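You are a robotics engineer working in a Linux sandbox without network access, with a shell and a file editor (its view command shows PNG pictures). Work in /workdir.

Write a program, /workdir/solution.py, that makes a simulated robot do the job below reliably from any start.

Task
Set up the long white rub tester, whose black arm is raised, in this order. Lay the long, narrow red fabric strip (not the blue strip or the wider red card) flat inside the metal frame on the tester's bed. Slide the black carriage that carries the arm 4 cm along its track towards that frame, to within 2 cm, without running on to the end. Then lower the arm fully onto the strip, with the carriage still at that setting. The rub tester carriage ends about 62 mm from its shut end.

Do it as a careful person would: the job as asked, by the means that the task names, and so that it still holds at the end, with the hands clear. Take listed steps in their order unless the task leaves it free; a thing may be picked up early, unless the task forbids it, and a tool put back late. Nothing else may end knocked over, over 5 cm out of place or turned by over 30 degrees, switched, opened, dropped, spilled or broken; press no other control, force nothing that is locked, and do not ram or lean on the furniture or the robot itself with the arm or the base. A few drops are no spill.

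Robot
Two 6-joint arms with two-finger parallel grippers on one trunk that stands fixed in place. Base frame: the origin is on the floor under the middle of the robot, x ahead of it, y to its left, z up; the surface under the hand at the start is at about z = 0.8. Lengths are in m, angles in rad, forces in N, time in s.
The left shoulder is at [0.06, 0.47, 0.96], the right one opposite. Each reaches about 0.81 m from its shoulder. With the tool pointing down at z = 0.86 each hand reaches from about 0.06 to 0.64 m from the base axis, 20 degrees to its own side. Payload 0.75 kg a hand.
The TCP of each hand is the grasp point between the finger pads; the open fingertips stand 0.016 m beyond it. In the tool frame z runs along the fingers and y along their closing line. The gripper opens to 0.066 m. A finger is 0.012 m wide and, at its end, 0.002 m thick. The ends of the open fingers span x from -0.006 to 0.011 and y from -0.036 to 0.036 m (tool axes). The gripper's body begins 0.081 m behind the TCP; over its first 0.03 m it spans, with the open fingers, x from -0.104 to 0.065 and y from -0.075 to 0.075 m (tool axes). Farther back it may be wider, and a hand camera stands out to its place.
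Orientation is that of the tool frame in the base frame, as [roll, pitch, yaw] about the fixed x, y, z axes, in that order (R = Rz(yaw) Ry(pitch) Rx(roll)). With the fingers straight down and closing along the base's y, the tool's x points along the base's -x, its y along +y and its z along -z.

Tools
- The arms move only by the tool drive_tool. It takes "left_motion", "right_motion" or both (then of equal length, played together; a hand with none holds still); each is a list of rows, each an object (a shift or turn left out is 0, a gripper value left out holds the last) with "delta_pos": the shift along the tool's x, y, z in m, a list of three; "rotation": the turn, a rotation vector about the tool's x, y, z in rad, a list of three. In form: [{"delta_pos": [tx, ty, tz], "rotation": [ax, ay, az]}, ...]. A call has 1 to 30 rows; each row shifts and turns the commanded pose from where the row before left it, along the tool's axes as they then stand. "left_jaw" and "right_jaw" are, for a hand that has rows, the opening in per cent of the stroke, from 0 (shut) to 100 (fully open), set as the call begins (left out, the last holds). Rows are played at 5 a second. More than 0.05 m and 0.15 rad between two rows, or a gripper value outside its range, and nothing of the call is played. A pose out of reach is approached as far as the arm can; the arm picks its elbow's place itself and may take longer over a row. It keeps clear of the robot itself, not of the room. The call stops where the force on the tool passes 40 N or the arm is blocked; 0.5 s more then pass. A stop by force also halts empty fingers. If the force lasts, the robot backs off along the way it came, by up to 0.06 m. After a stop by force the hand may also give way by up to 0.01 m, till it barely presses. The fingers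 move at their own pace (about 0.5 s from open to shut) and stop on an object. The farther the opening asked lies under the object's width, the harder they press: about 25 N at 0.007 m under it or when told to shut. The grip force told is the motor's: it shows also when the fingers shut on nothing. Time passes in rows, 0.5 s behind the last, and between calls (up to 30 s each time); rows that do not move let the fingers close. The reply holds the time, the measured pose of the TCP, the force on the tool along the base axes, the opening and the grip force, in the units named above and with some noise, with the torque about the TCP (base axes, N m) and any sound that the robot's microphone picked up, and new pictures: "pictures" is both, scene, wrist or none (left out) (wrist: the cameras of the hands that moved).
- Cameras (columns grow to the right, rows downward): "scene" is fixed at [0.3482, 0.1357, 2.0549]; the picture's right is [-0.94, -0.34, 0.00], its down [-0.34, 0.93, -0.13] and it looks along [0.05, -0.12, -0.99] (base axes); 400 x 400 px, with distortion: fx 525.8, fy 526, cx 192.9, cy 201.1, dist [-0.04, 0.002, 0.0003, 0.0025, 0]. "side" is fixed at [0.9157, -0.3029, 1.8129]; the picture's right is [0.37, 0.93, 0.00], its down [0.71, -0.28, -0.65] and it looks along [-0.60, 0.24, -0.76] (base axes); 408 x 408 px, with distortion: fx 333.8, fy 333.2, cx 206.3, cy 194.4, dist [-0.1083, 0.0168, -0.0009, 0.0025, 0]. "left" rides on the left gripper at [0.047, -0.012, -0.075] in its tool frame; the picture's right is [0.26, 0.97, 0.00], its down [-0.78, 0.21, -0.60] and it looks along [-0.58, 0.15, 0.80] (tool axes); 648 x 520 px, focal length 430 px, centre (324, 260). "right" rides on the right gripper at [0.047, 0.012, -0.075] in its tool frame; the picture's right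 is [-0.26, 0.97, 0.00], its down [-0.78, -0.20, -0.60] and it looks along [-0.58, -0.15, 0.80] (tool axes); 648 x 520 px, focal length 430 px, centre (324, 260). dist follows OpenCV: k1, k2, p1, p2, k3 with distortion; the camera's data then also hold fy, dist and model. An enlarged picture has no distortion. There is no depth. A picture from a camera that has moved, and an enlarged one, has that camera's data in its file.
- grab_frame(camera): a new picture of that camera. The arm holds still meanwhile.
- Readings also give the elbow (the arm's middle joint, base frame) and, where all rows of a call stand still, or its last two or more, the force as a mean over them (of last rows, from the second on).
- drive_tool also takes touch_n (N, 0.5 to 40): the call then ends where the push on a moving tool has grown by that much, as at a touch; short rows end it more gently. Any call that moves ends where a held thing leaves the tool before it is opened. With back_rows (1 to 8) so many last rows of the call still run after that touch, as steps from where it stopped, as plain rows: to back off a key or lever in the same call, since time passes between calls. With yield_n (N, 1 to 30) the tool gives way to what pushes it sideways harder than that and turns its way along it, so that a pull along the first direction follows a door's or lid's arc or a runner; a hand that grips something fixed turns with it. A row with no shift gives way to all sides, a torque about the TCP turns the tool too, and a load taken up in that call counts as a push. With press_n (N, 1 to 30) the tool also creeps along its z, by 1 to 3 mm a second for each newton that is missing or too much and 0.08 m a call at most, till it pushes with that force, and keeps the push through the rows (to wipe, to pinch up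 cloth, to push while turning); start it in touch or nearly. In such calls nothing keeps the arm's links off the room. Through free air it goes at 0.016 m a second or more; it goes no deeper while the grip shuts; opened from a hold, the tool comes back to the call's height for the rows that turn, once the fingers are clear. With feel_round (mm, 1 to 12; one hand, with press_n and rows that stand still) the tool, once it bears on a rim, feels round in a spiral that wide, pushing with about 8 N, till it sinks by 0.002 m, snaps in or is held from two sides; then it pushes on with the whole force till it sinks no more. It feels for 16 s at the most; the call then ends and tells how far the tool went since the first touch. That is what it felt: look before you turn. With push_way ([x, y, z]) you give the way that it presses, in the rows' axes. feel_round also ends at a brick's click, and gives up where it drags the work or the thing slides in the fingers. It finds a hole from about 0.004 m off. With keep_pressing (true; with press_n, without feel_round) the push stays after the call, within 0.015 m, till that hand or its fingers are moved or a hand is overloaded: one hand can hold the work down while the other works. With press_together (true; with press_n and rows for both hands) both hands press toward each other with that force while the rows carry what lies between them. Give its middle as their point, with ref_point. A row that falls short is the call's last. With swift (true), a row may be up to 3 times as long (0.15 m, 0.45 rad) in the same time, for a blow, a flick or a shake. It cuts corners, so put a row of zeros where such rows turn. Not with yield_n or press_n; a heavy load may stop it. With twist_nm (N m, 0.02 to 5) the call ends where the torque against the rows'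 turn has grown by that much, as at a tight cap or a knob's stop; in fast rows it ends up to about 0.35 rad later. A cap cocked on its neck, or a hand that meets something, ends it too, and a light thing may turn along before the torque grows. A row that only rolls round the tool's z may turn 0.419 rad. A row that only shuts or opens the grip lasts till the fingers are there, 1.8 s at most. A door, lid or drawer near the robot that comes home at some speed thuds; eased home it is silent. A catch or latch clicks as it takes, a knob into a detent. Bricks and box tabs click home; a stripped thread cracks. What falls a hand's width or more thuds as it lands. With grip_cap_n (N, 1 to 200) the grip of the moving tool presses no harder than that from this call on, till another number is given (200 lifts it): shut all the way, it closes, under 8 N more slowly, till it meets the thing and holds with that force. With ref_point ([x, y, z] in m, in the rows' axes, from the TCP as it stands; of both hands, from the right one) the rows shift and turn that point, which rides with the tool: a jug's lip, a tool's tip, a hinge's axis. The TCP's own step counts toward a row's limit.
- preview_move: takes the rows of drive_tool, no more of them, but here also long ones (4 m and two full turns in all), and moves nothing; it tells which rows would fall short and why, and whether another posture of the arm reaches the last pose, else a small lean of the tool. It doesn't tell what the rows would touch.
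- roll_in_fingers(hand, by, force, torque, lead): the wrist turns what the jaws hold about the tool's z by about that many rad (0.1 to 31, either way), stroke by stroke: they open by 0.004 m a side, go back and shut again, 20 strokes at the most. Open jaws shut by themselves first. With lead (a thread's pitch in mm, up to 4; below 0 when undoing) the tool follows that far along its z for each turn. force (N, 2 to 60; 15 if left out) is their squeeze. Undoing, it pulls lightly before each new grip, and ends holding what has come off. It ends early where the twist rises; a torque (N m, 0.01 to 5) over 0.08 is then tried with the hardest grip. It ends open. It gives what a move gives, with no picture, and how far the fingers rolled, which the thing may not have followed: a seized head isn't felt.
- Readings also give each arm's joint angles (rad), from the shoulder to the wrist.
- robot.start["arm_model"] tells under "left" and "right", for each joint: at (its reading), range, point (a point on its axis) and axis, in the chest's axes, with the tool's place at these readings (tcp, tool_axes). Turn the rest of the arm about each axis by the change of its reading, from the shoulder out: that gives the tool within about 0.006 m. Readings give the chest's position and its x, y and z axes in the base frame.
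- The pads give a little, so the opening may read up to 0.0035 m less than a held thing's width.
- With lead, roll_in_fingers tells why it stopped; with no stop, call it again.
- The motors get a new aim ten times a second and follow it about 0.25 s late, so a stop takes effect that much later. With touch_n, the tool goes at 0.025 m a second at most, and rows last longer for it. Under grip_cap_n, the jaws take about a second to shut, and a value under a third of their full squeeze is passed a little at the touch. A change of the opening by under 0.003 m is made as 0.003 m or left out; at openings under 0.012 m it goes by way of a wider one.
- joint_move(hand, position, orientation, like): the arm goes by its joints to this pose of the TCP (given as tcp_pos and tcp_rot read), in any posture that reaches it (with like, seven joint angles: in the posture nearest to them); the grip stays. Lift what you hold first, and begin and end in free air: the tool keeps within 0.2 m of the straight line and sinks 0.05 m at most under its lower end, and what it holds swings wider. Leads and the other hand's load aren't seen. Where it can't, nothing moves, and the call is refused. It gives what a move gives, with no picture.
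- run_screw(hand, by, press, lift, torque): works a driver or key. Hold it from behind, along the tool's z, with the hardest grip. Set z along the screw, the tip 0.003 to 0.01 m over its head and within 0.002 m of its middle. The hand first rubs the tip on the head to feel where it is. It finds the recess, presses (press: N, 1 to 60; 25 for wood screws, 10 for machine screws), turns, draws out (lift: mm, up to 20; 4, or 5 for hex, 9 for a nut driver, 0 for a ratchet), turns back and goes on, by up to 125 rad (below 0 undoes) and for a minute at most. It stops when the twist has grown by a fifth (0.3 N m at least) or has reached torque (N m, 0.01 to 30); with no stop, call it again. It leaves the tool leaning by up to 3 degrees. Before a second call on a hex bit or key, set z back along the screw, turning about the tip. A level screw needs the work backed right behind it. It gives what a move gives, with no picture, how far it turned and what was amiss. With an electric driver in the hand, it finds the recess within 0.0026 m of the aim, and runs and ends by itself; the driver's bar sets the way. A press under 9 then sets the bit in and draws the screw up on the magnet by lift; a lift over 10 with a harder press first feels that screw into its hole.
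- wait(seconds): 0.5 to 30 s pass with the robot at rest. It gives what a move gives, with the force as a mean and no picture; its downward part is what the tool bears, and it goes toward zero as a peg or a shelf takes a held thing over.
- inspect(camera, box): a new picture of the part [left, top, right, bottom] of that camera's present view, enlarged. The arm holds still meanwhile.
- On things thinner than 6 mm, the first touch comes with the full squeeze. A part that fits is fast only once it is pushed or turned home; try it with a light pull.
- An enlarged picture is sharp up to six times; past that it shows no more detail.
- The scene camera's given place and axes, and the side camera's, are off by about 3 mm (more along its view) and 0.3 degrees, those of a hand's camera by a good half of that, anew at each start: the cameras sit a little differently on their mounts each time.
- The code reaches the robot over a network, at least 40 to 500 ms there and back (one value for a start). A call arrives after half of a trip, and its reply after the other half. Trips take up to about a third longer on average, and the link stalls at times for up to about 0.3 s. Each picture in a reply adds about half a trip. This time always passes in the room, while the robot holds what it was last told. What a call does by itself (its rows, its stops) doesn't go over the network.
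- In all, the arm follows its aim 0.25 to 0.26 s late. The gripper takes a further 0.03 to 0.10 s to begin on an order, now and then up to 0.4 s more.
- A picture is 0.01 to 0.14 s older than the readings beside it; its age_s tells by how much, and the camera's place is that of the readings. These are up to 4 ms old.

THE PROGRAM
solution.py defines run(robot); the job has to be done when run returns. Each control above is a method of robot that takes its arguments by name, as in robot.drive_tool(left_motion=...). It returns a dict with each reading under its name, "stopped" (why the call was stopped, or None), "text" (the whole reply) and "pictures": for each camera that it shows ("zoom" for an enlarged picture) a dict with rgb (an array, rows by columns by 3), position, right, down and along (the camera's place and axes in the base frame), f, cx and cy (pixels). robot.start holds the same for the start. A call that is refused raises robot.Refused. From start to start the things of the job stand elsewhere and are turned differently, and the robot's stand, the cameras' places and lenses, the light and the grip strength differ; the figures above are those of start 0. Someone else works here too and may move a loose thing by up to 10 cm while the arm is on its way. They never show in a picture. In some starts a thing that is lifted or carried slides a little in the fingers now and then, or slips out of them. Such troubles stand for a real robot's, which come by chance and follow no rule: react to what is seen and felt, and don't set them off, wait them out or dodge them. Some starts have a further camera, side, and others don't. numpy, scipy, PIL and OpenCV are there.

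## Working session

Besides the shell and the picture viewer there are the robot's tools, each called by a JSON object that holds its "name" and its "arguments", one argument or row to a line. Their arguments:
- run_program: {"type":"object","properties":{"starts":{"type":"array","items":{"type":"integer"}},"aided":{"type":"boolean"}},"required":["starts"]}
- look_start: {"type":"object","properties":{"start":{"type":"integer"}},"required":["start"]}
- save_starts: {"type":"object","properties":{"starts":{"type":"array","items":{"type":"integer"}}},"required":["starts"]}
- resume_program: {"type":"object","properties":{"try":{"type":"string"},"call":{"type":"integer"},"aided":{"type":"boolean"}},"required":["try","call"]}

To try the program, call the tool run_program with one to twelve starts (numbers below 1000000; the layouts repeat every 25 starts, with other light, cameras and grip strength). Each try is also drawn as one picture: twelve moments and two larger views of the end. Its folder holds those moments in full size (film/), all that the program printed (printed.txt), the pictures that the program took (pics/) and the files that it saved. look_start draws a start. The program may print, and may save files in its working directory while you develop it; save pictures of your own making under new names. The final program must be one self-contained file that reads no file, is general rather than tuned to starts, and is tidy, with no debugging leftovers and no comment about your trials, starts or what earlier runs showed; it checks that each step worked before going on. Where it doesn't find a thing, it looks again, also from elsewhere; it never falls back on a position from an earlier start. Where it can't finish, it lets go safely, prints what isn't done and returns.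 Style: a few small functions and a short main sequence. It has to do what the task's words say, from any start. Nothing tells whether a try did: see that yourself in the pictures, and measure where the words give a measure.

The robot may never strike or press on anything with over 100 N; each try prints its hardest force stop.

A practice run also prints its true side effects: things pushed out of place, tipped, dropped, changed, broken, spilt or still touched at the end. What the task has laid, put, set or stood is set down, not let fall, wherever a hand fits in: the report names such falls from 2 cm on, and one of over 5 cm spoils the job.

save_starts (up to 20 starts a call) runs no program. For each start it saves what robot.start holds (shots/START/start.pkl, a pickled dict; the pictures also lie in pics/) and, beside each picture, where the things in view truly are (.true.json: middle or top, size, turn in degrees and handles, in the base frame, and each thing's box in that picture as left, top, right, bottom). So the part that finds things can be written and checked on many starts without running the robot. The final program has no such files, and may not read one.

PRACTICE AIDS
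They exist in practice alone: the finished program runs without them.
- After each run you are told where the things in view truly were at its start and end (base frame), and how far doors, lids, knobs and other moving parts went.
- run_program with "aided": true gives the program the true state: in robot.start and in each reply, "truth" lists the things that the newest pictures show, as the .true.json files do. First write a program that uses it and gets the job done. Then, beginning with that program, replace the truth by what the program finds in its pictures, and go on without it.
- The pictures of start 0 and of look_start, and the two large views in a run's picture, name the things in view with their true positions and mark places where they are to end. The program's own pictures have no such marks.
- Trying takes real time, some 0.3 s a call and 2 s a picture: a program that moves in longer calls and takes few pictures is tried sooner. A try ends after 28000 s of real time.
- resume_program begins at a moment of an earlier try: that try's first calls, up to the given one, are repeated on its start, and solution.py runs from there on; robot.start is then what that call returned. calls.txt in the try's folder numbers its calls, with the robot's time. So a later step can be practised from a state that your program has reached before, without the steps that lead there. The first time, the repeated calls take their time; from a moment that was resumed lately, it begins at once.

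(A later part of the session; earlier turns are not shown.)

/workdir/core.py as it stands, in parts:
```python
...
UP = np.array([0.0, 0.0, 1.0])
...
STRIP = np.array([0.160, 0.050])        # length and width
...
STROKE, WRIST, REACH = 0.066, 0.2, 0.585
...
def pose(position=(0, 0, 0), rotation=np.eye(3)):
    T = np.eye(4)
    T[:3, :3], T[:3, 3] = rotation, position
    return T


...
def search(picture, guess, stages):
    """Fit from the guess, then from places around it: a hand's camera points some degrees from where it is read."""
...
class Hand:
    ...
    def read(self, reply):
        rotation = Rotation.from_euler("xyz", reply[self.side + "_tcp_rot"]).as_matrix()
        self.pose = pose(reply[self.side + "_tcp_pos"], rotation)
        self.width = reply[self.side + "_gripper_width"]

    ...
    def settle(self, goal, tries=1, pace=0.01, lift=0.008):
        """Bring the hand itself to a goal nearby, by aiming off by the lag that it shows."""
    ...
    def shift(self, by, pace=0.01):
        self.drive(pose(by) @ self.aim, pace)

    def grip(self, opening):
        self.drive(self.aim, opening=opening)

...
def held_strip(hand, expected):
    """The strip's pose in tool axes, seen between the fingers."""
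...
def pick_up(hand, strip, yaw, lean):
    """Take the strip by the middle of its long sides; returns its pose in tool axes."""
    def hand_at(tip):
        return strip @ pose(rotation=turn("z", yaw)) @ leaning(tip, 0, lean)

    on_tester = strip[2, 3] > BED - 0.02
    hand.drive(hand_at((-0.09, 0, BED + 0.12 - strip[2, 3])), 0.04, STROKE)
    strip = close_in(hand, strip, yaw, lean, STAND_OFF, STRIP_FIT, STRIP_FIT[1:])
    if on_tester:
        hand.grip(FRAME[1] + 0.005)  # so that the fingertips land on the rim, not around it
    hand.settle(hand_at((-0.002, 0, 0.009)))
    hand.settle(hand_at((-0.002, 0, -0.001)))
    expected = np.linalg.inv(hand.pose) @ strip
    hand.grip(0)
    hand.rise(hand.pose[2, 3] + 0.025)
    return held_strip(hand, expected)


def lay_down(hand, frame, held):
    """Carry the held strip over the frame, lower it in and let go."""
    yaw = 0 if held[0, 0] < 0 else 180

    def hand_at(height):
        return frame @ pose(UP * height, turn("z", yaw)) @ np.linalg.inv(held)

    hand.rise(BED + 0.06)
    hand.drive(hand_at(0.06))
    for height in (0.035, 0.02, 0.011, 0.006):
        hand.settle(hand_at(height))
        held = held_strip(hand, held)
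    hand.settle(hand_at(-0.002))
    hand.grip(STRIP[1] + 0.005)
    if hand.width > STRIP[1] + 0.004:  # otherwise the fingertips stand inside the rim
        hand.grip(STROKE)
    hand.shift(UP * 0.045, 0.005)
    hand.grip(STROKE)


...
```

View /workdir/runs/034_start53/film.png

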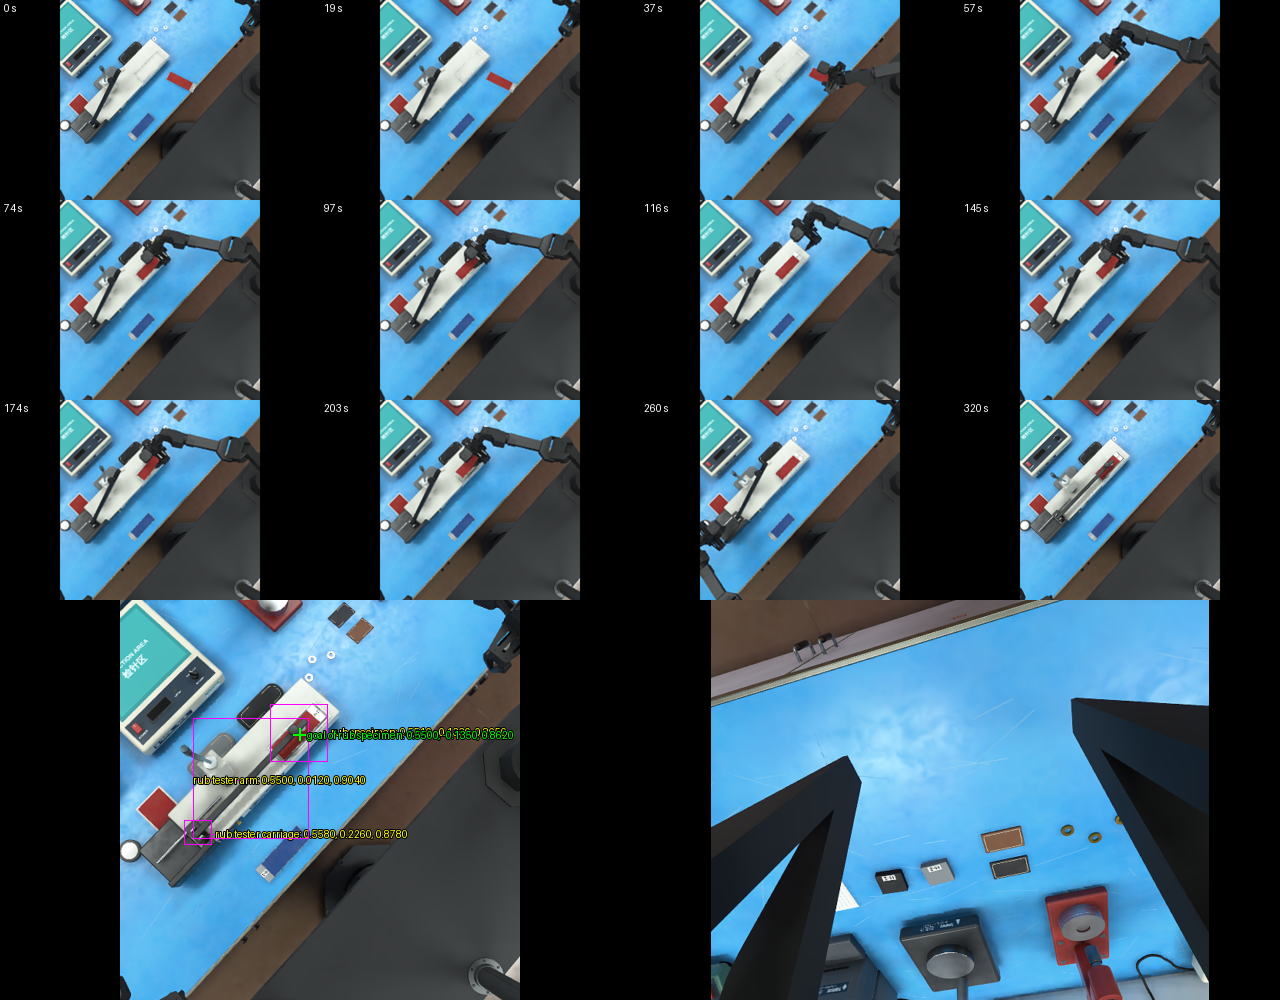

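```bash
cd /workdir && cat > lays.py <<'E'
import sys,glob,re,numpy as np
np.set_printoptions(precision=1,suppress=True,linewidth=200)
def nums(s): return np.array([float(x) for x in s.split()])
rows=[]
for d in sorted(sum((glob.glob(f'runs/{p}_start*') for p in sys.argv[1:]),[])):
    try: L=open(d+'/notes.txt').read().split('\n')
    except FileNotFoundError: continue
    t0=nums(re.search(r'at \[(.*?)\]',[l for l in L if '__init__ OK' in l][0]).group(1))
    fr=None; seq=[]; n=0; held=None
    for l in L:
        if 'fit sight_frame OK' in l: fr=nums(re.search(r'at \[(.*?)\]',l).group(1))
        if 'fit held_strip OK' in l: held=nums(re.search(r'at \[(.*?)\]',l).group(1)); seq=seq[-1:]
        m=re.match(r'\d+ r lay_down (\d+) t \S+ \[(.*?)\] miss \[(.*?)\].* w (\S+)',l)
        if m: seq.append((nums(m.group(2)),nums(m.group(3)),float(m.group(4))))
        if 'fit laid_strip OK' in l and len(seq)>3:
            p=nums(re.search(r'at \[(.*?)\]',l).group(1))-t0
            P=[a+b for a,b,_ in seq]
            print(d[5:],n,'laid',p[:2],'| final miss',seq[1][1],'aim lag',seq[2][1],'w',seq[2][2],'open mv',(P[-3]-P[1]),'rise mv',(P[-2]-P[-3])[:2], 'RIM' if seq[2][2]<54 else '')
            n+=1; seq=[]
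E
python3 lays.py 022 033 034
```

```text
022_start25 0 laid [-1.8  0.8] | final miss [0.6 0.6 2. ] aim lag [ 4.  -1.5  2.1] w 50.3 open mv [ 0.4 -0.1  0.1] rise mv [-4.2 -1. ] RIM
022_start25 1 laid [1.4 0. ] | final miss [0.1 0.6 2.9] aim lag [ 0.6  0.5 -5.2] w 55.2 open mv [ 0.6 -0.8 -0.4] rise mv [-2.4 -0.9] 
022_start26 0 laid [-0.3  1.4] | final miss [-0.2 -0.3  2.8] aim lag [ 2.7 -2.2  1. ] w 51.0 open mv [ 0.9  0.1 -0.8] rise mv [-4.  -0.7] RIM
022_start27 0 laid [-0.4  0.2] | final miss [-0.3  0.9  1.3] aim lag [ 1.2 -0.3  0.1] w 51.4 open mv [ 0.5 -0.2 -1.2] rise mv [-3.  -0.6] RIM
022_start28 0 laid [-0.1  0.5] | final miss [0.9 0.3 2.7] aim lag [ 1.4 -2.9  0.7] w 50.3 open mv [-0.5 -0.2  0. ] rise mv [-2.4  0.2] RIM
022_start30 0 laid [0.3 1.5] | final miss [0.1 1.1 1.7] aim lag [ 3.6 -1.4  3.6] w 50.0 open mv [ 0.5  0.5 -0.1] rise mv [-4.4 -0.9] RIM
022_start31 0 laid [ 2.9 -0.2] | final miss [ 2.1 -0.1 11.9] aim lag [-1.3  1.5  8.5] w 55.0 open mv [-0.3  0.7 -1.3] rise mv [-0.7 -1. ] 
022_start31 1 laid [-0.5  0.7] | final miss [0.5 0.9 2.3] aim lag [1.1 1.4 7.9] w 55.0 open mv [ 0.7 -0.4 -0.5] rise mv [-4.9 -2.7] 
022_start32 0 laid [0.5 0. ] | final miss [-0.1 -0.1  1.3] aim lag [ 1.5 -3.1 -0.2] w 49.6 open mv [ 0.6  0.  -0.5] rise mv [-3.7  0.5] RIM
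022_start33 0 laid [ 0.7 -0.3] | final miss [0.6 0.4 2.4] aim lag [ 1.3 -0.9  3.2] w 50.1 open mv [ 0.7 -0.3 -0.2] rise mv [-2.4 -2.4] RIM
022_start34 0 laid [ 0.5 -0.1] | final miss [1.5 0.5 2.2] aim lag [ 1.6 -0.8  8.9] w 50.5 open mv [-1.9 -0.3  0.7] rise mv [-4.  -1.2] RIM
022_start35 0 laid [ 0.3 -0.8] | final miss [ 0.7 -0.2  2.6] aim lag [ 0.6 -2.8  1.3] w 50.8 open mv [-1.1  0.4  0.7] rise mv [-2.8  0.8] RIM
022_start36 0 laid [-0.2 -0.2] | final miss [-0.1 -0.5  1.6] aim lag [ 1.9 -1.1  0.9] w 55.1 open mv [ 0.3 -0.6  0.2] rise mv [-3.6 -1.7] 
033_start37 0 laid [ 0.3 -0.2] | final miss [0.4 0.4 2.2] aim lag [-0.5 -1.2  0.4] w 50.3 open mv [-0.9 -0.6  1.2] rise mv [1.3 1.3] RIM
033_start38 0 laid [ 0.3 -0.3] | final miss [-0.   0.1  1.9] aim lag [ 0.6 -2.4  1.8] w 50.3 open mv [0.6 0.5 0.9] rise mv [-2.8 -0.7] RIM
033_start39 0 laid [-1.1  2.1] | final miss [0.9 0.8 1.2] aim lag [ 1.4 -2.5 -3.2] w 51.2 open mv [-0.5 -0.3 -0.4] rise mv [-3. -1.] RIM
033_start40 0 laid [0.9 0.3] | final miss [-0.2  0.3  1.7] aim lag [-0.1 -3.  -1.3] w 50.7 open mv [1.1 0.7 0. ] rise mv [-1.8 -0.1] RIM
033_start41 0 laid [0.6 1.1] | final miss [-0.4 -0.6  2.3] aim lag [ 1.4 -3.1  1.2] w 50.7 open mv [ 1.8 -0.5  0.9] rise mv [-3.1  0.2] RIM
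033_start42 0 laid [0.5 1.3] | final miss [0.6 1.4 1.6] aim lag [-0.2 -1.3  2.5] w 51.0 open mv [ 0.2  0.3 -0.1] rise mv [-1.1 -0.2] RIM
033_start43 0 laid [-0.3  0.6] | final miss [-0.1  0.6  1.3] aim lag [ 2.1 -1.6  1.8] w 51.2 open mv [ 0.2  0.8 -0.5] rise mv [-3.2 -0.7] RIM
033_start44 0 laid [2.6 1.7] | final miss [2.3 1.2 7.5] aim lag [ 2.1  2.2 16.1] w 55.2 open mv [ 4.4 -3.1 -0.1] rise mv [-7.8  0.1] 
033_start44 1 laid [-1.3 -0.2] | final miss [ 0.3 -0.3  1.8] aim lag [ 0.6  2.2 11.8] w 55.1 open mv [0.7 0.7 0.7] rise mv [-3.  -2.6] 
033_start44 2 laid [ 0.8 -2.7] | final miss [0.6 0.3 2.2] aim lag [-0.3  2.1 10.4] w 55.1 open mv [-0.2  1.  -0.4] rise mv [-2.4 -1.8] 
033_start44 3 laid [0.1 0.4] | final miss [ 1.3 -1.5  1.8] aim lag [ 2.3  1.  12.7] w 55.0 open mv [ 1.2 -0.5  1.2] rise mv [-5.3 -2. ] 
033_start45 0 laid [0.5 0.8] | final miss [ 0.7 -0.2  1.9] aim lag [ 3.4 -3.   6. ] w 50.2 open mv [0.7 0.2 0.1] rise mv [-3.8 -0.8] RIM
033_start46 0 laid [1.6 0. ] | final miss [0.8 0.6 5.1] aim lag [ 4.6 -2.7  2.7] w 55.3 open mv [ 5.  -4.4 -0.4] rise mv [-8.6  3.7] 
033_start46 1 laid [ 1.9 -1.5] | final miss [ 1.1 -1.1  2.3] aim lag [ 5.1 -0.  10.9] w 54.9 open mv [ 6.2 -0.6  1.8] rise mv [-9.4 -1.4] 
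033_start46 2 laid [1.  0.5] | final miss [2.  0.  3.6] aim lag [ 5.   0.8 13.7] w 54.5 open mv [ 5.6 -2.2  1.3] rise mv [-9.8 -1. ] 
033_start47 0 laid [1. 0.] | final miss [ 1.1 -1.4  1.1] aim lag [ 4.  -2.   7.9] w 55.3 open mv [ 2.5 -1.4 -0.2] rise mv [-6.4  0.1] 
033_start48 0 laid [-2.7  0.1] | final miss [ 0.2 -0.2  1.5] aim lag [ 2.7 -3.5  1.3] w 49.8 open mv [ 0.5 -0.3  0.8] rise mv [-5.2 -0.3] RIM
033_start48 1 laid [3.2 0.1] | final miss [ 1.5  0.7 10.7] aim lag [0.6 1.2 8.3] w 55.2 open mv [ 0.1  0.5 -0.5] rise mv [-2.8 -1.1] 
033_start48 2 laid [ 1.2 -0.9] | final miss [0.4 0.4 1.5] aim lag [ 3.8  1.2 10.3] w 55.2 open mv [ 6.3 -1.   2.1] rise mv [-9.4 -2.4] 
034_start49 0 laid [ 0.3 -0.1] | final miss [0.6 0.3 1.5] aim lag [ 1.5 -3.   1.5] w 50.4 open mv [-0.1 -0.3  0. ] rise mv [-3.4 -1.2] RIM
034_start50 0 laid [ 0.8 -0.2] | final miss [0.8 1.  3.4] aim lag [ 0.7 -0.3  8.5] w 51.0 open mv [-0.1 -0.3  0.1] rise mv [-3.1 -0.4] RIM
034_start51 0 laid [ 0.2 -1.2] | final miss [-0.5 -0.7  1.7] aim lag [ 2.4 -3.3  1.9] w 50.2 open mv [ 0.9 -0.6  0.2] rise mv [-4.9  0.3] RIM
034_start52 0 laid [0.4 0.2] | final miss [0.1 0.8 2.9] aim lag [ 1.  -1.8  0.2] w 51.0 open mv [-0.1  0.4 -0.7] rise mv [-2.9  0.1] RIM
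034_start53 0 laid [-3.1  1.3] | final miss [0.1 0.1 1.5] aim lag [ 3.5 -1.3  2.1] w 51.3 open mv [-0.6 -0.4 -0.4] rise mv [-4.1 -2.1] RIM
034_start53 1 laid [ 1.8 -1.8] | final miss [-0.4 -0.9  3.4] aim lag [-1.2 -1.5 -3.7] w 55.0 open mv [-0.1  0.6  0.4] rise mv [-1.4 -0.3] 
034_start53 2 laid [0.8 1.7] | final miss [0.2 1.1 1. ] aim lag [ 0.4  1.3 10.4] w 55.0 open mv [ 6.1 -4.4  0.8] rise mv [-7.2  1.3] 
034_start54 0 laid [-0.8 -0.8] | final miss [ 0.4 -0.3  2.1] aim lag [ 1.6 -2.1  3.3] w 51.0 open mv [-0.8  0.2  0.2] rise mv [-3.3 -0.3] RIM
034_start55 0 laid [-0.2 -0.2] | final miss [-0.3  0.2  1.6] aim lag [ 0.3 -2.   3.2] w 55.1 open mv [-0.5  0.7  0.4] rise mv [-1.7 -0.5] 
034_start56 0 laid [ 0.2 -1.1] | final miss [-0.3 -0.5  1.6] aim lag [ 0.2 -2.   3.2] w 49.6 open mv [0.5 0.5 0.6] rise mv [-2.3  0. ] RIM
034_start57 0 laid [ 0.5 -0.4] | final miss [ 0.5 -0.9  1.5] aim lag [2.9 0.1 2.5] w 50.0 open mv [0.4 0.  0. ] rise mv [-3.9 -2.2] RIM
034_start58 0 laid [-0.5  1.3] | final miss [0.1 0.8 1.5] aim lag [ 3.  -0.3  7.3] w 50.2 open mv [-0.1 -0.1  0.8] rise mv [-5.7 -1.4] RIM
034_start59 0 laid [-0.1 -0.4] | final miss [ 0.3 -0.2  1.4] aim lag [ 1.7 -0.6  9.1] w 49.7 open mv [-0.6  0.6  0.7] rise mv [-3.  -0.9] RIM
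034_start60 0 laid [0.8 0.5] | final miss [0.9 0.3 2.8] aim lag [-1.  -3.1 -1. ] w 51.0 open mv [-0.9  0.6  0.2] rise mv [-0.7  0.7] RIM
```

```bash
cd /workdir && cp core.py core_v5.py && python3 - <<'E'
s=open('core.py').read()
old='''        hand.settle(hand_at(height))
        held = held_strip(hand, held)
    hand.settle(hand_at(-0.002))
    hand.grip(STRIP[1] + 0.005)
    if hand.width > STRIP[1] + 0.004:  # otherwise the fingertips stand inside the rim
        hand.grip(STROKE)
    hand.shift(UP * 0.045, 0.005)
'''
new='''        hand.settle(hand_at(height), lift=0)
        held = held_strip(hand, held)
    hand.settle(hand_at(-0.002), lift=0)
    hand.grip(STRIP[1] + 0.005)
    if hand.width > STRIP[1] + 0.004:  # otherwise the fingertips stand inside the rim
        hand.grip(STROKE)
    hand.ease(frame[:3, 1])
    hand.shift(UP * 0.045, 0.005)
'''
assert old in s
s=s.replace(old,new)
old='''    def grip(self, opening):
'''
new='''    def ease(self, way):
        """Take the strain off the hand along a way, so that it does not spring aside when it comes free."""
        self.shift(way * (way @ (self.pose[:3, 3] - self.aim[:3, 3])))

    def grip(self, opening):
'''
s=s.replace(old,new)
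open('core.py','w').write(s)
E
cat core.py devtail.py > solution.py
```

```text
(no output)
```

{"name": "run_program", "arguments": {
  "starts": [53,48,46,44,31,25]
}}

```text
start 53: the program ran to its end; ended at 159 s after 102 calls; force stops 0; side effects: none; picture: runs/035_start53/film.png
truly, at the start (base frame, m): rub specimen middle [0.378, -0.199, 0.803], turned -165.0 degrees; rub tester bed top [0.55, -0.135, 0.862], turned -90.0 degrees; rub tester carriage middle [0.558, 0.271, 0.878], slid to 0.0216 (shut 0.0, open 0.102); rub tester arm middle [0.55, 0.132, 1.066], turned to 49.2 degrees (shut -1.0, open 50.0)
truly, at the end (base frame, m): rub specimen middle [0.55, -0.133, 0.865], turned -90.0 degrees; rub tester bed top [0.55, -0.135, 0.862], turned -90.0 degrees; rub tester carriage middle [0.558, 0.226, 0.878], slid to 0.0667 (shut 0.0, open 0.102); rub tester arm middle [0.55, 0.012, 0.904], turned to -0.1 degrees (shut -1.0, open 50.0)
truly, parts that move: rub tester carriage slides from 0 (shut) to 102 (open) mm: 21.6 at the start, 21.6 to 66.8 on the way, 66.7 at the end; rub tester arm turns from -1 (shut) to 50 (open) degrees: 49.2 at the start, -0.1 to 49.2 on the way, -0.1 at the end; eyelet press ram slides from 0 (shut) to 42 (open) mm: -0 at the start, -0 to -0 on the way, -0 at the end; rub tester crank turns from 0 (shut) to 360 (open) degrees: 55.1 at the start, 55.1 to 109.1 on the way, 109.1 at the end; needle detector sense dial turns from 0 (shut) to 60 (open) degrees: 0 at the start, 0 to 0 on the way, 0 at the end; rub tester counter zero button slides from 0 (shut) to 3 (open) mm: -0 at the start, -0 to -0 on the way, -0 at the end; colour meter read button slides from 0 (shut) to 3 (open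) mm: -0 at the start, -0 to -0 on the way, -0 at the end; colour meter power switch turns from -7 (shut) to 7 (open) degrees: -7 at the start, -7 to -7 on the way, -7 at the end
Done. The carriage stands at 67 mm.

start 48: the program ran to its end; ended at 159 s after 100 calls; force stops 0; side effects: none; picture: runs/035_start48/film.png
truly, at the start (base frame, m): rub specimen middle [0.39, -0.063, 0.803], turned -132.0 degrees; rub tester bed top [0.55, -0.135, 0.862], turned -90.0 degrees; rub tester carriage middle [0.558, 0.271, 0.878], slid to 0.0216 (shut 0.0, open 0.102); rub tester arm middle [0.55, 0.132, 1.066], turned to 49.2 degrees (shut -1.0, open 50.0)
truly, at the end (base frame, m): rub specimen middle [0.55, -0.135, 0.865], turned -90.0 degrees; rub tester bed top [0.55, -0.135, 0.862], turned -90.0 degrees; rub tester carriage middle [0.558, 0.229, 0.878], slid to 0.0631 (shut 0.0, open 0.102); rub tester arm middle [0.55, 0.016, 0.904], turned to -0.1 degrees (shut -1.0, open 50.0)
truly, parts that move: rub tester carriage slides from 0 (shut) to 102 (open) mm: 21.6 at the start, 21.6 to 63.4 on the way, 63.1 at the end; rub tester arm turns from -1 (shut) to 50 (open) degrees: 49.2 at the start, -0.1 to 49.6 on the way, -0.1 at the end; eyelet press ram slides from 0 (shut) to 42 (open) mm: -0 at the start, -0 to -0 on the way, -0 at the end; rub tester crank turns from 0 (shut) to 360 (open) degrees: 55.1 at the start, 55.1 to 104.9 on the way, 104.9 at the end; needle detector sense dial turns from 0 (shut) to 60 (open) degrees: 0 at the start, 0 to 0 on the way, 0 at the end; rub tester counter zero button slides from 0 (shut) to 3 (open) mm: -0 at the start, -0 to -0 on the way, -0 at the end; inspection bench second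 door turns from 0 (shut) to 100 (open) degrees: 0 at the start, 0 to 0 on the way, 0 at the end; needle detector power switch turns from -7 (shut) to 7 (open) degrees: -7 at the start, -7 to -7 on the way, -7 at the end
Done. The carriage stands at 63 mm.

start 46: the program ran to its end; ended at 207 s after 130 calls; force stops 1, the hardest at 40 N; side effects: none; picture: runs/035_start46/film.png
truly, at the start (base frame, m): rub specimen middle [0.409, -0.234, 0.803], turned 90.0 degrees; rub tester bed top [0.55, -0.135, 0.862], turned -90.0 degrees; rub tester carriage middle [0.558, 0.271, 0.878], slid to 0.0216 (shut 0.0, open 0.102); rub tester arm middle [0.55, 0.132, 1.066], turned to 49.2 degrees (shut -1.0, open 50.0)
truly, at the end (base frame, m): rub specimen middle [0.55, -0.136, 0.865], turned 90.0 degrees; rub tester bed top [0.55, -0.135, 0.862], turned -90.0 degrees; rub tester carriage middle [0.558, 0.228, 0.878], slid to 0.0641 (shut 0.0, open 0.102); rub tester arm middle [0.55, 0.015, 0.904], turned to -0.1 degrees (shut -1.0, open 50.0)
truly, parts that move: rub tester carriage slides from 0 (shut) to 102 (open) mm: 21.6 at the start, 21.6 to 72 on the way, 64.1 at the end; rub tester arm turns from -1 (shut) to 50 (open) degrees: 49.2 at the start, -0.1 to 49.2 on the way, -0.1 at the end; eyelet press ram slides from 0 (shut) to 42 (open) mm: -0 at the start, -0 to -0 on the way, -0 at the end; rub tester crank turns from 0 (shut) to 360 (open) degrees: 55.1 at the start, 55.1 to 115.2 on the way, 106 at the end; needle detector sense dial turns from 0 (shut) to 60 (open) degrees: 0 at the start, 0 to 0 on the way, 0 at the end; rub tester counter zero button slides from 0 (shut) to 3 (open) mm: -0 at the start, -0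 to -0 on the way, -0 at the end; colour meter read button slides from 0 (shut) to 3 (open) mm: -0 at the start, -0 to -0 on the way, -0 at the end; colour meter power switch turns from -7 (shut) to 7 (open) degrees: -7 at the start, -7 to -7 on the way, -7 at the end
Beginning lay_strip again: the hand's camera does not find it where it was
Beginning lay_strip again: stopped in row 1 (right hand): the force on the tool passed its limit at 40 N (the readings are from after the stop); the commanded pose is now the measured one
Done. The carriage stands at 63 mm.

start 44: the program ran to its end; ended at 170 s after 101 calls; force stops 0; side effects: none; picture: runs/035_start44/film.png
truly, at the start (base frame, m): rub specimen middle [0.378, -0.187, 0.803], turned 172.0 degrees; rub tester bed top [0.55, -0.135, 0.862], turned -90.0 degrees; rub tester carriage middle [0.558, 0.271, 0.878], slid to 0.0216 (shut 0.0, open 0.102); rub tester arm middle [0.55, 0.132, 1.066], turned to 49.2 degrees (shut -1.0, open 50.0)
truly, at the end (base frame, m): rub specimen middle [0.55, -0.136, 0.865], turned -90.0 degrees; rub tester bed top [0.55, -0.135, 0.862], turned -90.0 degrees; rub tester carriage middle [0.558, 0.228, 0.878], slid to 0.064 (shut 0.0, open 0.102); rub tester arm middle [0.55, 0.015, 0.904], turned to -0.1 degrees (shut -1.0, open 50.0)
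truly, parts that move: rub tester carriage slides from 0 (shut) to 102 (open) mm: 21.6 at the start, 21.6 to 70.2 on the way, 64 at the end; rub tester arm turns from -1 (shut) to 50 (open) degrees: 49.2 at the start, -0.1 to 49.2 on the way, -0.1 at the end; eyelet press ram slides from 0 (shut) to 42 (open) mm: -0 at the start, -0 to -0 on the way, -0 at the end; rub tester crank turns from 0 (shut) to 360 (open) degrees: 55.1 at the start, 55.1 to 113 on the way, 105.9 at the end; needle detector sense dial turns from 0 (shut) to 60 (open) degrees: 0 at the start, 0 to 0 on the way, 0 at the end; rub tester counter zero button slides from 0 (shut) to 3 (open) mm: -0 at the start, -0 to -0 on the way, -0 at the end; needle detector power switch turns from -7 (shut) to 7 (open) degrees: -7 at the start, -7 to -7 on the way, -7 at the end; plating gauge power switch turns from -7 (shut) to 7 (open) degrees: -7 at the start, -7 to -7 on the way, -7 at the end
Done. The carriage stands at 64 mm.

start 31: the program ran to its end; ended at 169 s after 98 calls; force stops 0; side effects: none; picture: runs/035_start31/film.png
truly, at the start (base frame, m): rub specimen middle [0.363, -0.157, 0.803], turned 79.0 degrees; rub tester bed top [0.55, -0.135, 0.862], turned -90.0 degrees; rub tester carriage middle [0.558, 0.271, 0.878], slid to 0.0216 (shut 0.0, open 0.102); rub tester arm middle [0.55, 0.132, 1.066], turned to 49.2 degrees (shut -1.0, open 50.0)
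truly, at the end (base frame, m): rub specimen middle [0.55, -0.134, 0.865], turned 90.0 degrees; rub tester bed top [0.55, -0.135, 0.862], turned -90.0 degrees; rub tester carriage middle [0.558, 0.228, 0.878], slid to 0.0643 (shut 0.0, open 0.102); rub tester arm middle [0.55, 0.015, 0.904], turned to -0.1 degrees (shut -1.0, open 50.0)
truly, parts that move: rub tester carriage slides from 0 (shut) to 102 (open) mm: 21.6 at the start, 21.6 to 65.1 on the way, 64.3 at the end; rub tester arm turns from -1 (shut) to 50 (open) degrees: 49.2 at the start, -0.1 to 49.5 on the way, -0.1 at the end; eyelet press ram slides from 0 (shut) to 42 (open) mm: -0 at the start, -0 to -0 on the way, -0 at the end; rub tester crank turns from 0 (shut) to 360 (open) degrees: 55.1 at the start, 55.1 to 106.8 on the way, 106.2 at the end; needle detector sense dial turns from 0 (shut) to 60 (open) degrees: 0 at the start, 0 to 0 on the way, 0 at the end; rub tester counter zero button slides from 0 (shut) to 3 (open) mm: -0 at the start, -0 to -0 on the way, -0 at the end; colour meter read button slides from 0 (shut) to 3 (open) mm: -0 at the start, -0 to -0 on the way, -0 at the end; colour meter power switch turns from -7 (shut) to 7 (open) degrees: -7 at the start, -7 to -7 on the way, -7 at the end
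Done. The carriage stands at 64 mm.

start 25: the program ran to its end; ended at 221 s after 152 calls; force stops 1, the hardest at 40 N; side effects: none; picture: runs/035_start25/film.png
truly, at the start (base frame, m): rub specimen middle [0.39, -0.074, 0.803], turned 0.0 degrees; rub tester bed top [0.55, -0.135, 0.862], turned -90.0 degrees; rub tester carriage middle [0.558, 0.271, 0.878], slid to 0.0216 (shut 0.0, open 0.102); rub tester arm middle [0.55, 0.132, 1.066], turned to 49.2 degrees (shut -1.0, open 50.0); rub specimen middle [0.37, 0.238, 0.803], turned 90.0 degrees
truly, at the end (base frame, m): rub specimen middle [0.55, -0.135, 0.865], turned 90.0 degrees; rub tester bed top [0.55, -0.135, 0.862], turned -90.0 degrees; rub tester carriage middle [0.558, 0.23, 0.878], slid to 0.0628 (shut 0.0, open 0.102); rub tester arm middle [0.55, 0.016, 0.904], turned to -0.1 degrees (shut -1.0, open 50.0); rub specimen middle [0.37, 0.238, 0.803], turned 90.0 degrees
truly, parts that move: rub tester carriage slides from 0 (shut) to 102 (open) mm: 21.6 at the start, 21.6 to 67.2 on the way, 62.8 at the end; rub tester arm turns from -1 (shut) to 50 (open) degrees: 49.2 at the start, -0.1 to 49.2 on the way, -0.1 at the end; eyelet press ram slides from 0 (shut) to 42 (open) mm: -0 at the start, -0 to -0 on the way, -0 at the end; rub tester crank turns from 0 (shut) to 360 (open) degrees: 55.1 at the start, 55.1 to 109.4 on the way, 104.4 at the end; needle detector sense dial turns from 0 (shut) to 60 (open) degrees: 0 at the start, 0 to 0 on the way, 0 at the end; rub tester counter zero button slides from 0 (shut) to 3 (open) mm: -0 at the start, -0 to -0 on the way, -0 at the end; needle detector power switch turns from -7 (shut) to 7 (open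) degrees: -7 at the start, -7 to -7 on the way, -7 at the end; plating gauge power switch turns from -7 (shut) to 7 (open) degrees: -7 at the start, -7 to -7 on the way, -7 at the end
Beginning lay_strip again: stopped in row 7 (right hand): the held thing left the tool; the commanded pose is now the measured one
Beginning lay_strip again: stopped in row 1 (right hand): the force on the tool passed its limit at 40 N (the readings are from after the stop); the commanded pose is now the measured one
Beginning lay_strip again: stopped in row 6 (right hand): the held thing left the tool; the commanded pose is now the measured one
Done. The carriage stands at 62 mm.
```

```bash
cd /workdir && sed -i 's/P\[-3\]-P\[1\]/P[-4 if NEW else -3]-P[1]/; s/^rows=\[\]/NEW=True/' lays.py && python3 lays.py 035; for s in 46 25; do echo == $s; grep -B14 -A3 "passed its limit" runs/035_start$s/notes.txt | cut -c1-170; done
```

```text
035_start25 0 laid [0.3 0.4] | final miss [0.4 0.6 2.3] aim lag [2.  0.8 6.3] w 49.8 open mv [0. 0. 0.] rise mv [-3.4 -1.3] RIM
035_start31 0 laid [0.1 0.7] | final miss [-0.8  0.4  1.2] aim lag [ 1.3 -1.3  1.8] w 50.9 open mv [0. 0. 0.] rise mv [-0.7 -1.4] RIM
035_start44 0 laid [ 0.2 -0.6] | final miss [ 0.1 -0.9  1.8] aim lag [ 3.1 -4.7  1.9] w 49.8 open mv [0. 0. 0.] rise mv [-0.9  2.9] RIM
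035_start46 0 laid [ 0.5 -0.7] | final miss [ 0.2 -0.5  1.7] aim lag [ 1.9 -0.3  6.2] w 50.0 open mv [0. 0. 0.] rise mv [-2.2 -0.3] RIM
035_start48 0 laid [ 0.5 -0.3] | final miss [0.2 0.2 2. ] aim lag [ 2.8 -1.8  2.1] w 50.1 open mv [0. 0. 0.] rise mv [-2.3 -1.2] RIM
035_start53 0 laid [0.3 1.9] | final miss [-0.1  1.7  1.6] aim lag [ 2.6 -2.2  1.6] w 51.2 open mv [0. 0. 0.] rise mv [-1.6 -1.7] RIM
== 46
21 r let_go 428 t 29.1 [ 409. -261.  852.] miss [-0.8 -2.   1.9] [-0.4 -0.3  0.2] F [-4. -3.  5.] w 65.9 
22 r rise 412 t 31.9 [ 409. -261.  980.] miss [ -0.6  -1.7 -13.7] [-0.9  1.7  0.1] F [ 1. -0. -9.] w 65.9 
23 r rise 412 t 33.3 [ 409. -261.  996.] miss [  0.   -1.4 -14.8] [-0.9  1.7  0. ] F [  1.   0. -10.] w 65.9 
24 r park 417 t 37.5 [ 300. -470. 1158.] miss [ 4.4  0.4 -6.4] [-0.1  1.1  0.4] F [ 2.  1. -9.] w 65.9 
   fit find_strip OK 24 at [ 364.9 -297.3  800. ] 90.8 moved [ 1.9 -0.2  0. ] [ 0.   0.  -0.6]
27 r pick_up 517 t 41.8 [ 366. -390.  999.] miss [ 0.4 -1.5  4.7] [-0.5 -0.3 -0.4] F [ 2. -2.  7.] w 65.9 
28 r close_in 482 t 43.8 [ 366. -390.  907.] miss [ 1.8 -0.1 -0.6] [ 0.  -0.4  0.2] F [ 2. -2.  7.] w 65.9 
   fit pick_up OK 21 at [ 361.3 -290.2  792.5] 93.2 moved [-3.6  7.1 -7.5] [-1.5 -0.8  2.3]
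30 r close_in 482 t 46.2 [ 364. -319.  857.] miss [ 0.5  0.2 -1.7] [-0.1 -0.2  0.2] F [ 0. -2.  6.] w 65.9 
   fit pick_up OK 15 at [ 363.6 -289.4  795.6] 93.3 moved [ 0.5 -0.6  1.5] [ 0.2 -0.3  0.1]
32 r close_in 482 t 47.8 [ 364. -295.  831.] miss [ 0.8 -0.3  0.3] [ 0.  -0.3 -0.2] F [ 3. -1.  7.] w 65.9 
   fit pick_up OK 15 at [ 363.9 -289.1  796.1] 93.4 moved [-0.1 -0.3  0. ] [ 0.1 -0.2  0.1]
34 r pick_up 521 t 49.1 [ 363. -292.  822.] miss [0.3 0.7 0.5] [-0.1 -0.1 -0.4] F [ 1. -1.  6.] w 65.9 
35 r pick_up 522 t 50.5 [ 364. -293.  812.] miss [0.  0.7 5.1] [ 0.1 -0.2  0.5] F [-5. -5. 20.] w 64.2 
36 r pick_up 524 t 51.3 [ 360. -292.  809.] miss [ 4.1 -0.1  8.2] [ 0.3 -0.5 -0.2] F [-2. -2.  3.] w 54.0 stopped in row 1 (right hand): the force on the tool passed its 
37 r touch_down 422 t 52.5 [ 364. -292.  812.] miss [1.1 0.3 5.1] [ 0.1 -0.4  0.3] F [-6. -3. 11.] w 55.3 
38 r touch_down 422 t 53.7 [ 364. -292.  807.] miss [ 1.9  0.3 10. ] [ 0.3 -0.5  0.2] F [-7. -6. 22.] w 56.2 
39 r touch_down 422 t 54.9 [ 364. -292.  802.] miss [ 2.4  0.3 15. ] [ 0.6 -0.7  0.3] F [ -9. -12.  34.] w 57.2 
== 25
30 r let_go 428 t 38.7 [390. -82. 922.] miss [ 0.1  0.2 -0.2] [0.2 0.  0.1] F [0. 3. 2.] w 65.8 
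31 r rise 412 t 40.4 [390. -82. 982.] miss [ -1.9  -3.  -17. ] [-1.4  1.  -0.2] F [-1. -1. -9.] w 65.8 
32 r rise 412 t 41.8 [390. -82. 999.] miss [ -1.   -1.1 -17.8] [-1.5  1.  -0.1] F [-0. -1. -9.] w 65.8 
33 r park 417 t 45.0 [ 300. -470. 1158.] miss [ 0.4 -3.1 -8.4] [ 0.9  0.9 -0. ] F [ -2.   2. -10.] w 65.8 
   fit find_strip OK 24 at [364.8 -84.9 800. ] -179.9 moved [0.8 0.1 0. ] [0.  0.  0.1]
36 r pick_up 517 t 48.4 [293. -85. 999.] miss [ 0.  -5.   4.1] [-0.1 -0.1 -0.2] F [ -5. -15.  -4.] w 65.8 
37 r close_in 482 t 50.3 [293. -85. 907.] miss [3.4 6.9 4.3] [ 0.8 -0.6 -0.1] F [2. 4. 7.] w 65.8 
   fit pick_up OK 21 at [393.  -90.  797.1] -0.6 moved [ 8.2 -5.2 -2.9] [-1.5  0.6 -0.7]
39 r close_in 482 t 52.4 [362. -86. 860.] miss [-4.1 -2.1 -4.4] [-0.2  0.3  0.2] F [ -8. -15.   1.] w 65.8 
   fit pick_up OK 16 at [391.3 -87.8 797.3] -0.6 moved [-2.2  0.3 -0.4] [-0.2  0.1  0. ]
41 r close_in 482 t 53.9 [385. -86. 833.] miss [-2.5 -0.1  0.7] [-0.2  0.3 -0. ] F [ -9. -14.   4.] w 65.8 
   fit pick_up OK 15 at [390.9 -86.9 797.8] -0.5 moved [-0.7 -0.2  0.3] [-0.1 -0.   0. ]
43 r pick_up 521 t 55.4 [387. -85. 824.] miss [ 0.9 -0.1  0.1] [-0.1 -0.1 -0. ] F [ -9. -14.   4.] w 65.8 
44 r pick_up 522 t 56.8 [387. -86. 814.] miss [2.3 1.8 3.4] [ 0.3 -0.3 -0.1] F [-6. -4. 12.] w 66.0 
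45 r pick_up 524 t 57.6 [389. -85. 809.] miss [0.6 0.2 8.5] [-0.  -0.4 -0.2] F [-4. -6. -1.] w 49.3 stopped in row 1 (right hand): the force on the tool passed its limit 
46 r touch_down 422 t 58.8 [390. -85. 813.] miss [0.9 1.5 5.1] [ 0.6 -0.2  0.2] F [1. 2. 4.] w 50.1 
47 r touch_down 422 t 60.0 [390. -85. 808.] miss [ 1.6  2.6 10.2] [ 1.  -0.5  0.1] F [-3. -2.  9.] w 50.3 
48 r touch_down 422 t 61.1 [390. -85. 803.] miss [ 1.8  3.  15.3] [ 1.1 -0.7  0. ] F [-5. -2. 16.] w 51.0 
```

```bash
cd /workdir && python3 - <<'E'
s=open('core.py').read()
old='''    hand.settle(hand_at((-0.002, 0, -0.001)))
    expected'''
new='''    hand.settle(hand_at((-0.002, 0, -0.001)))
    hand.ease(UP)
    expected'''
assert old in s
s=s.replace(old,new)
old='''"""Take the strain off the hand along a way, so that it does not spring aside when it comes free."""'''
new='''"""Take the strain off the hand along a way, so that it neither presses nor springs that way."""'''
assert old in s
s=s.replace(old,new)
open('core.py','w').write(s)
E
cat core.py devtail.py > solution.py
```

```text
(no output)
```

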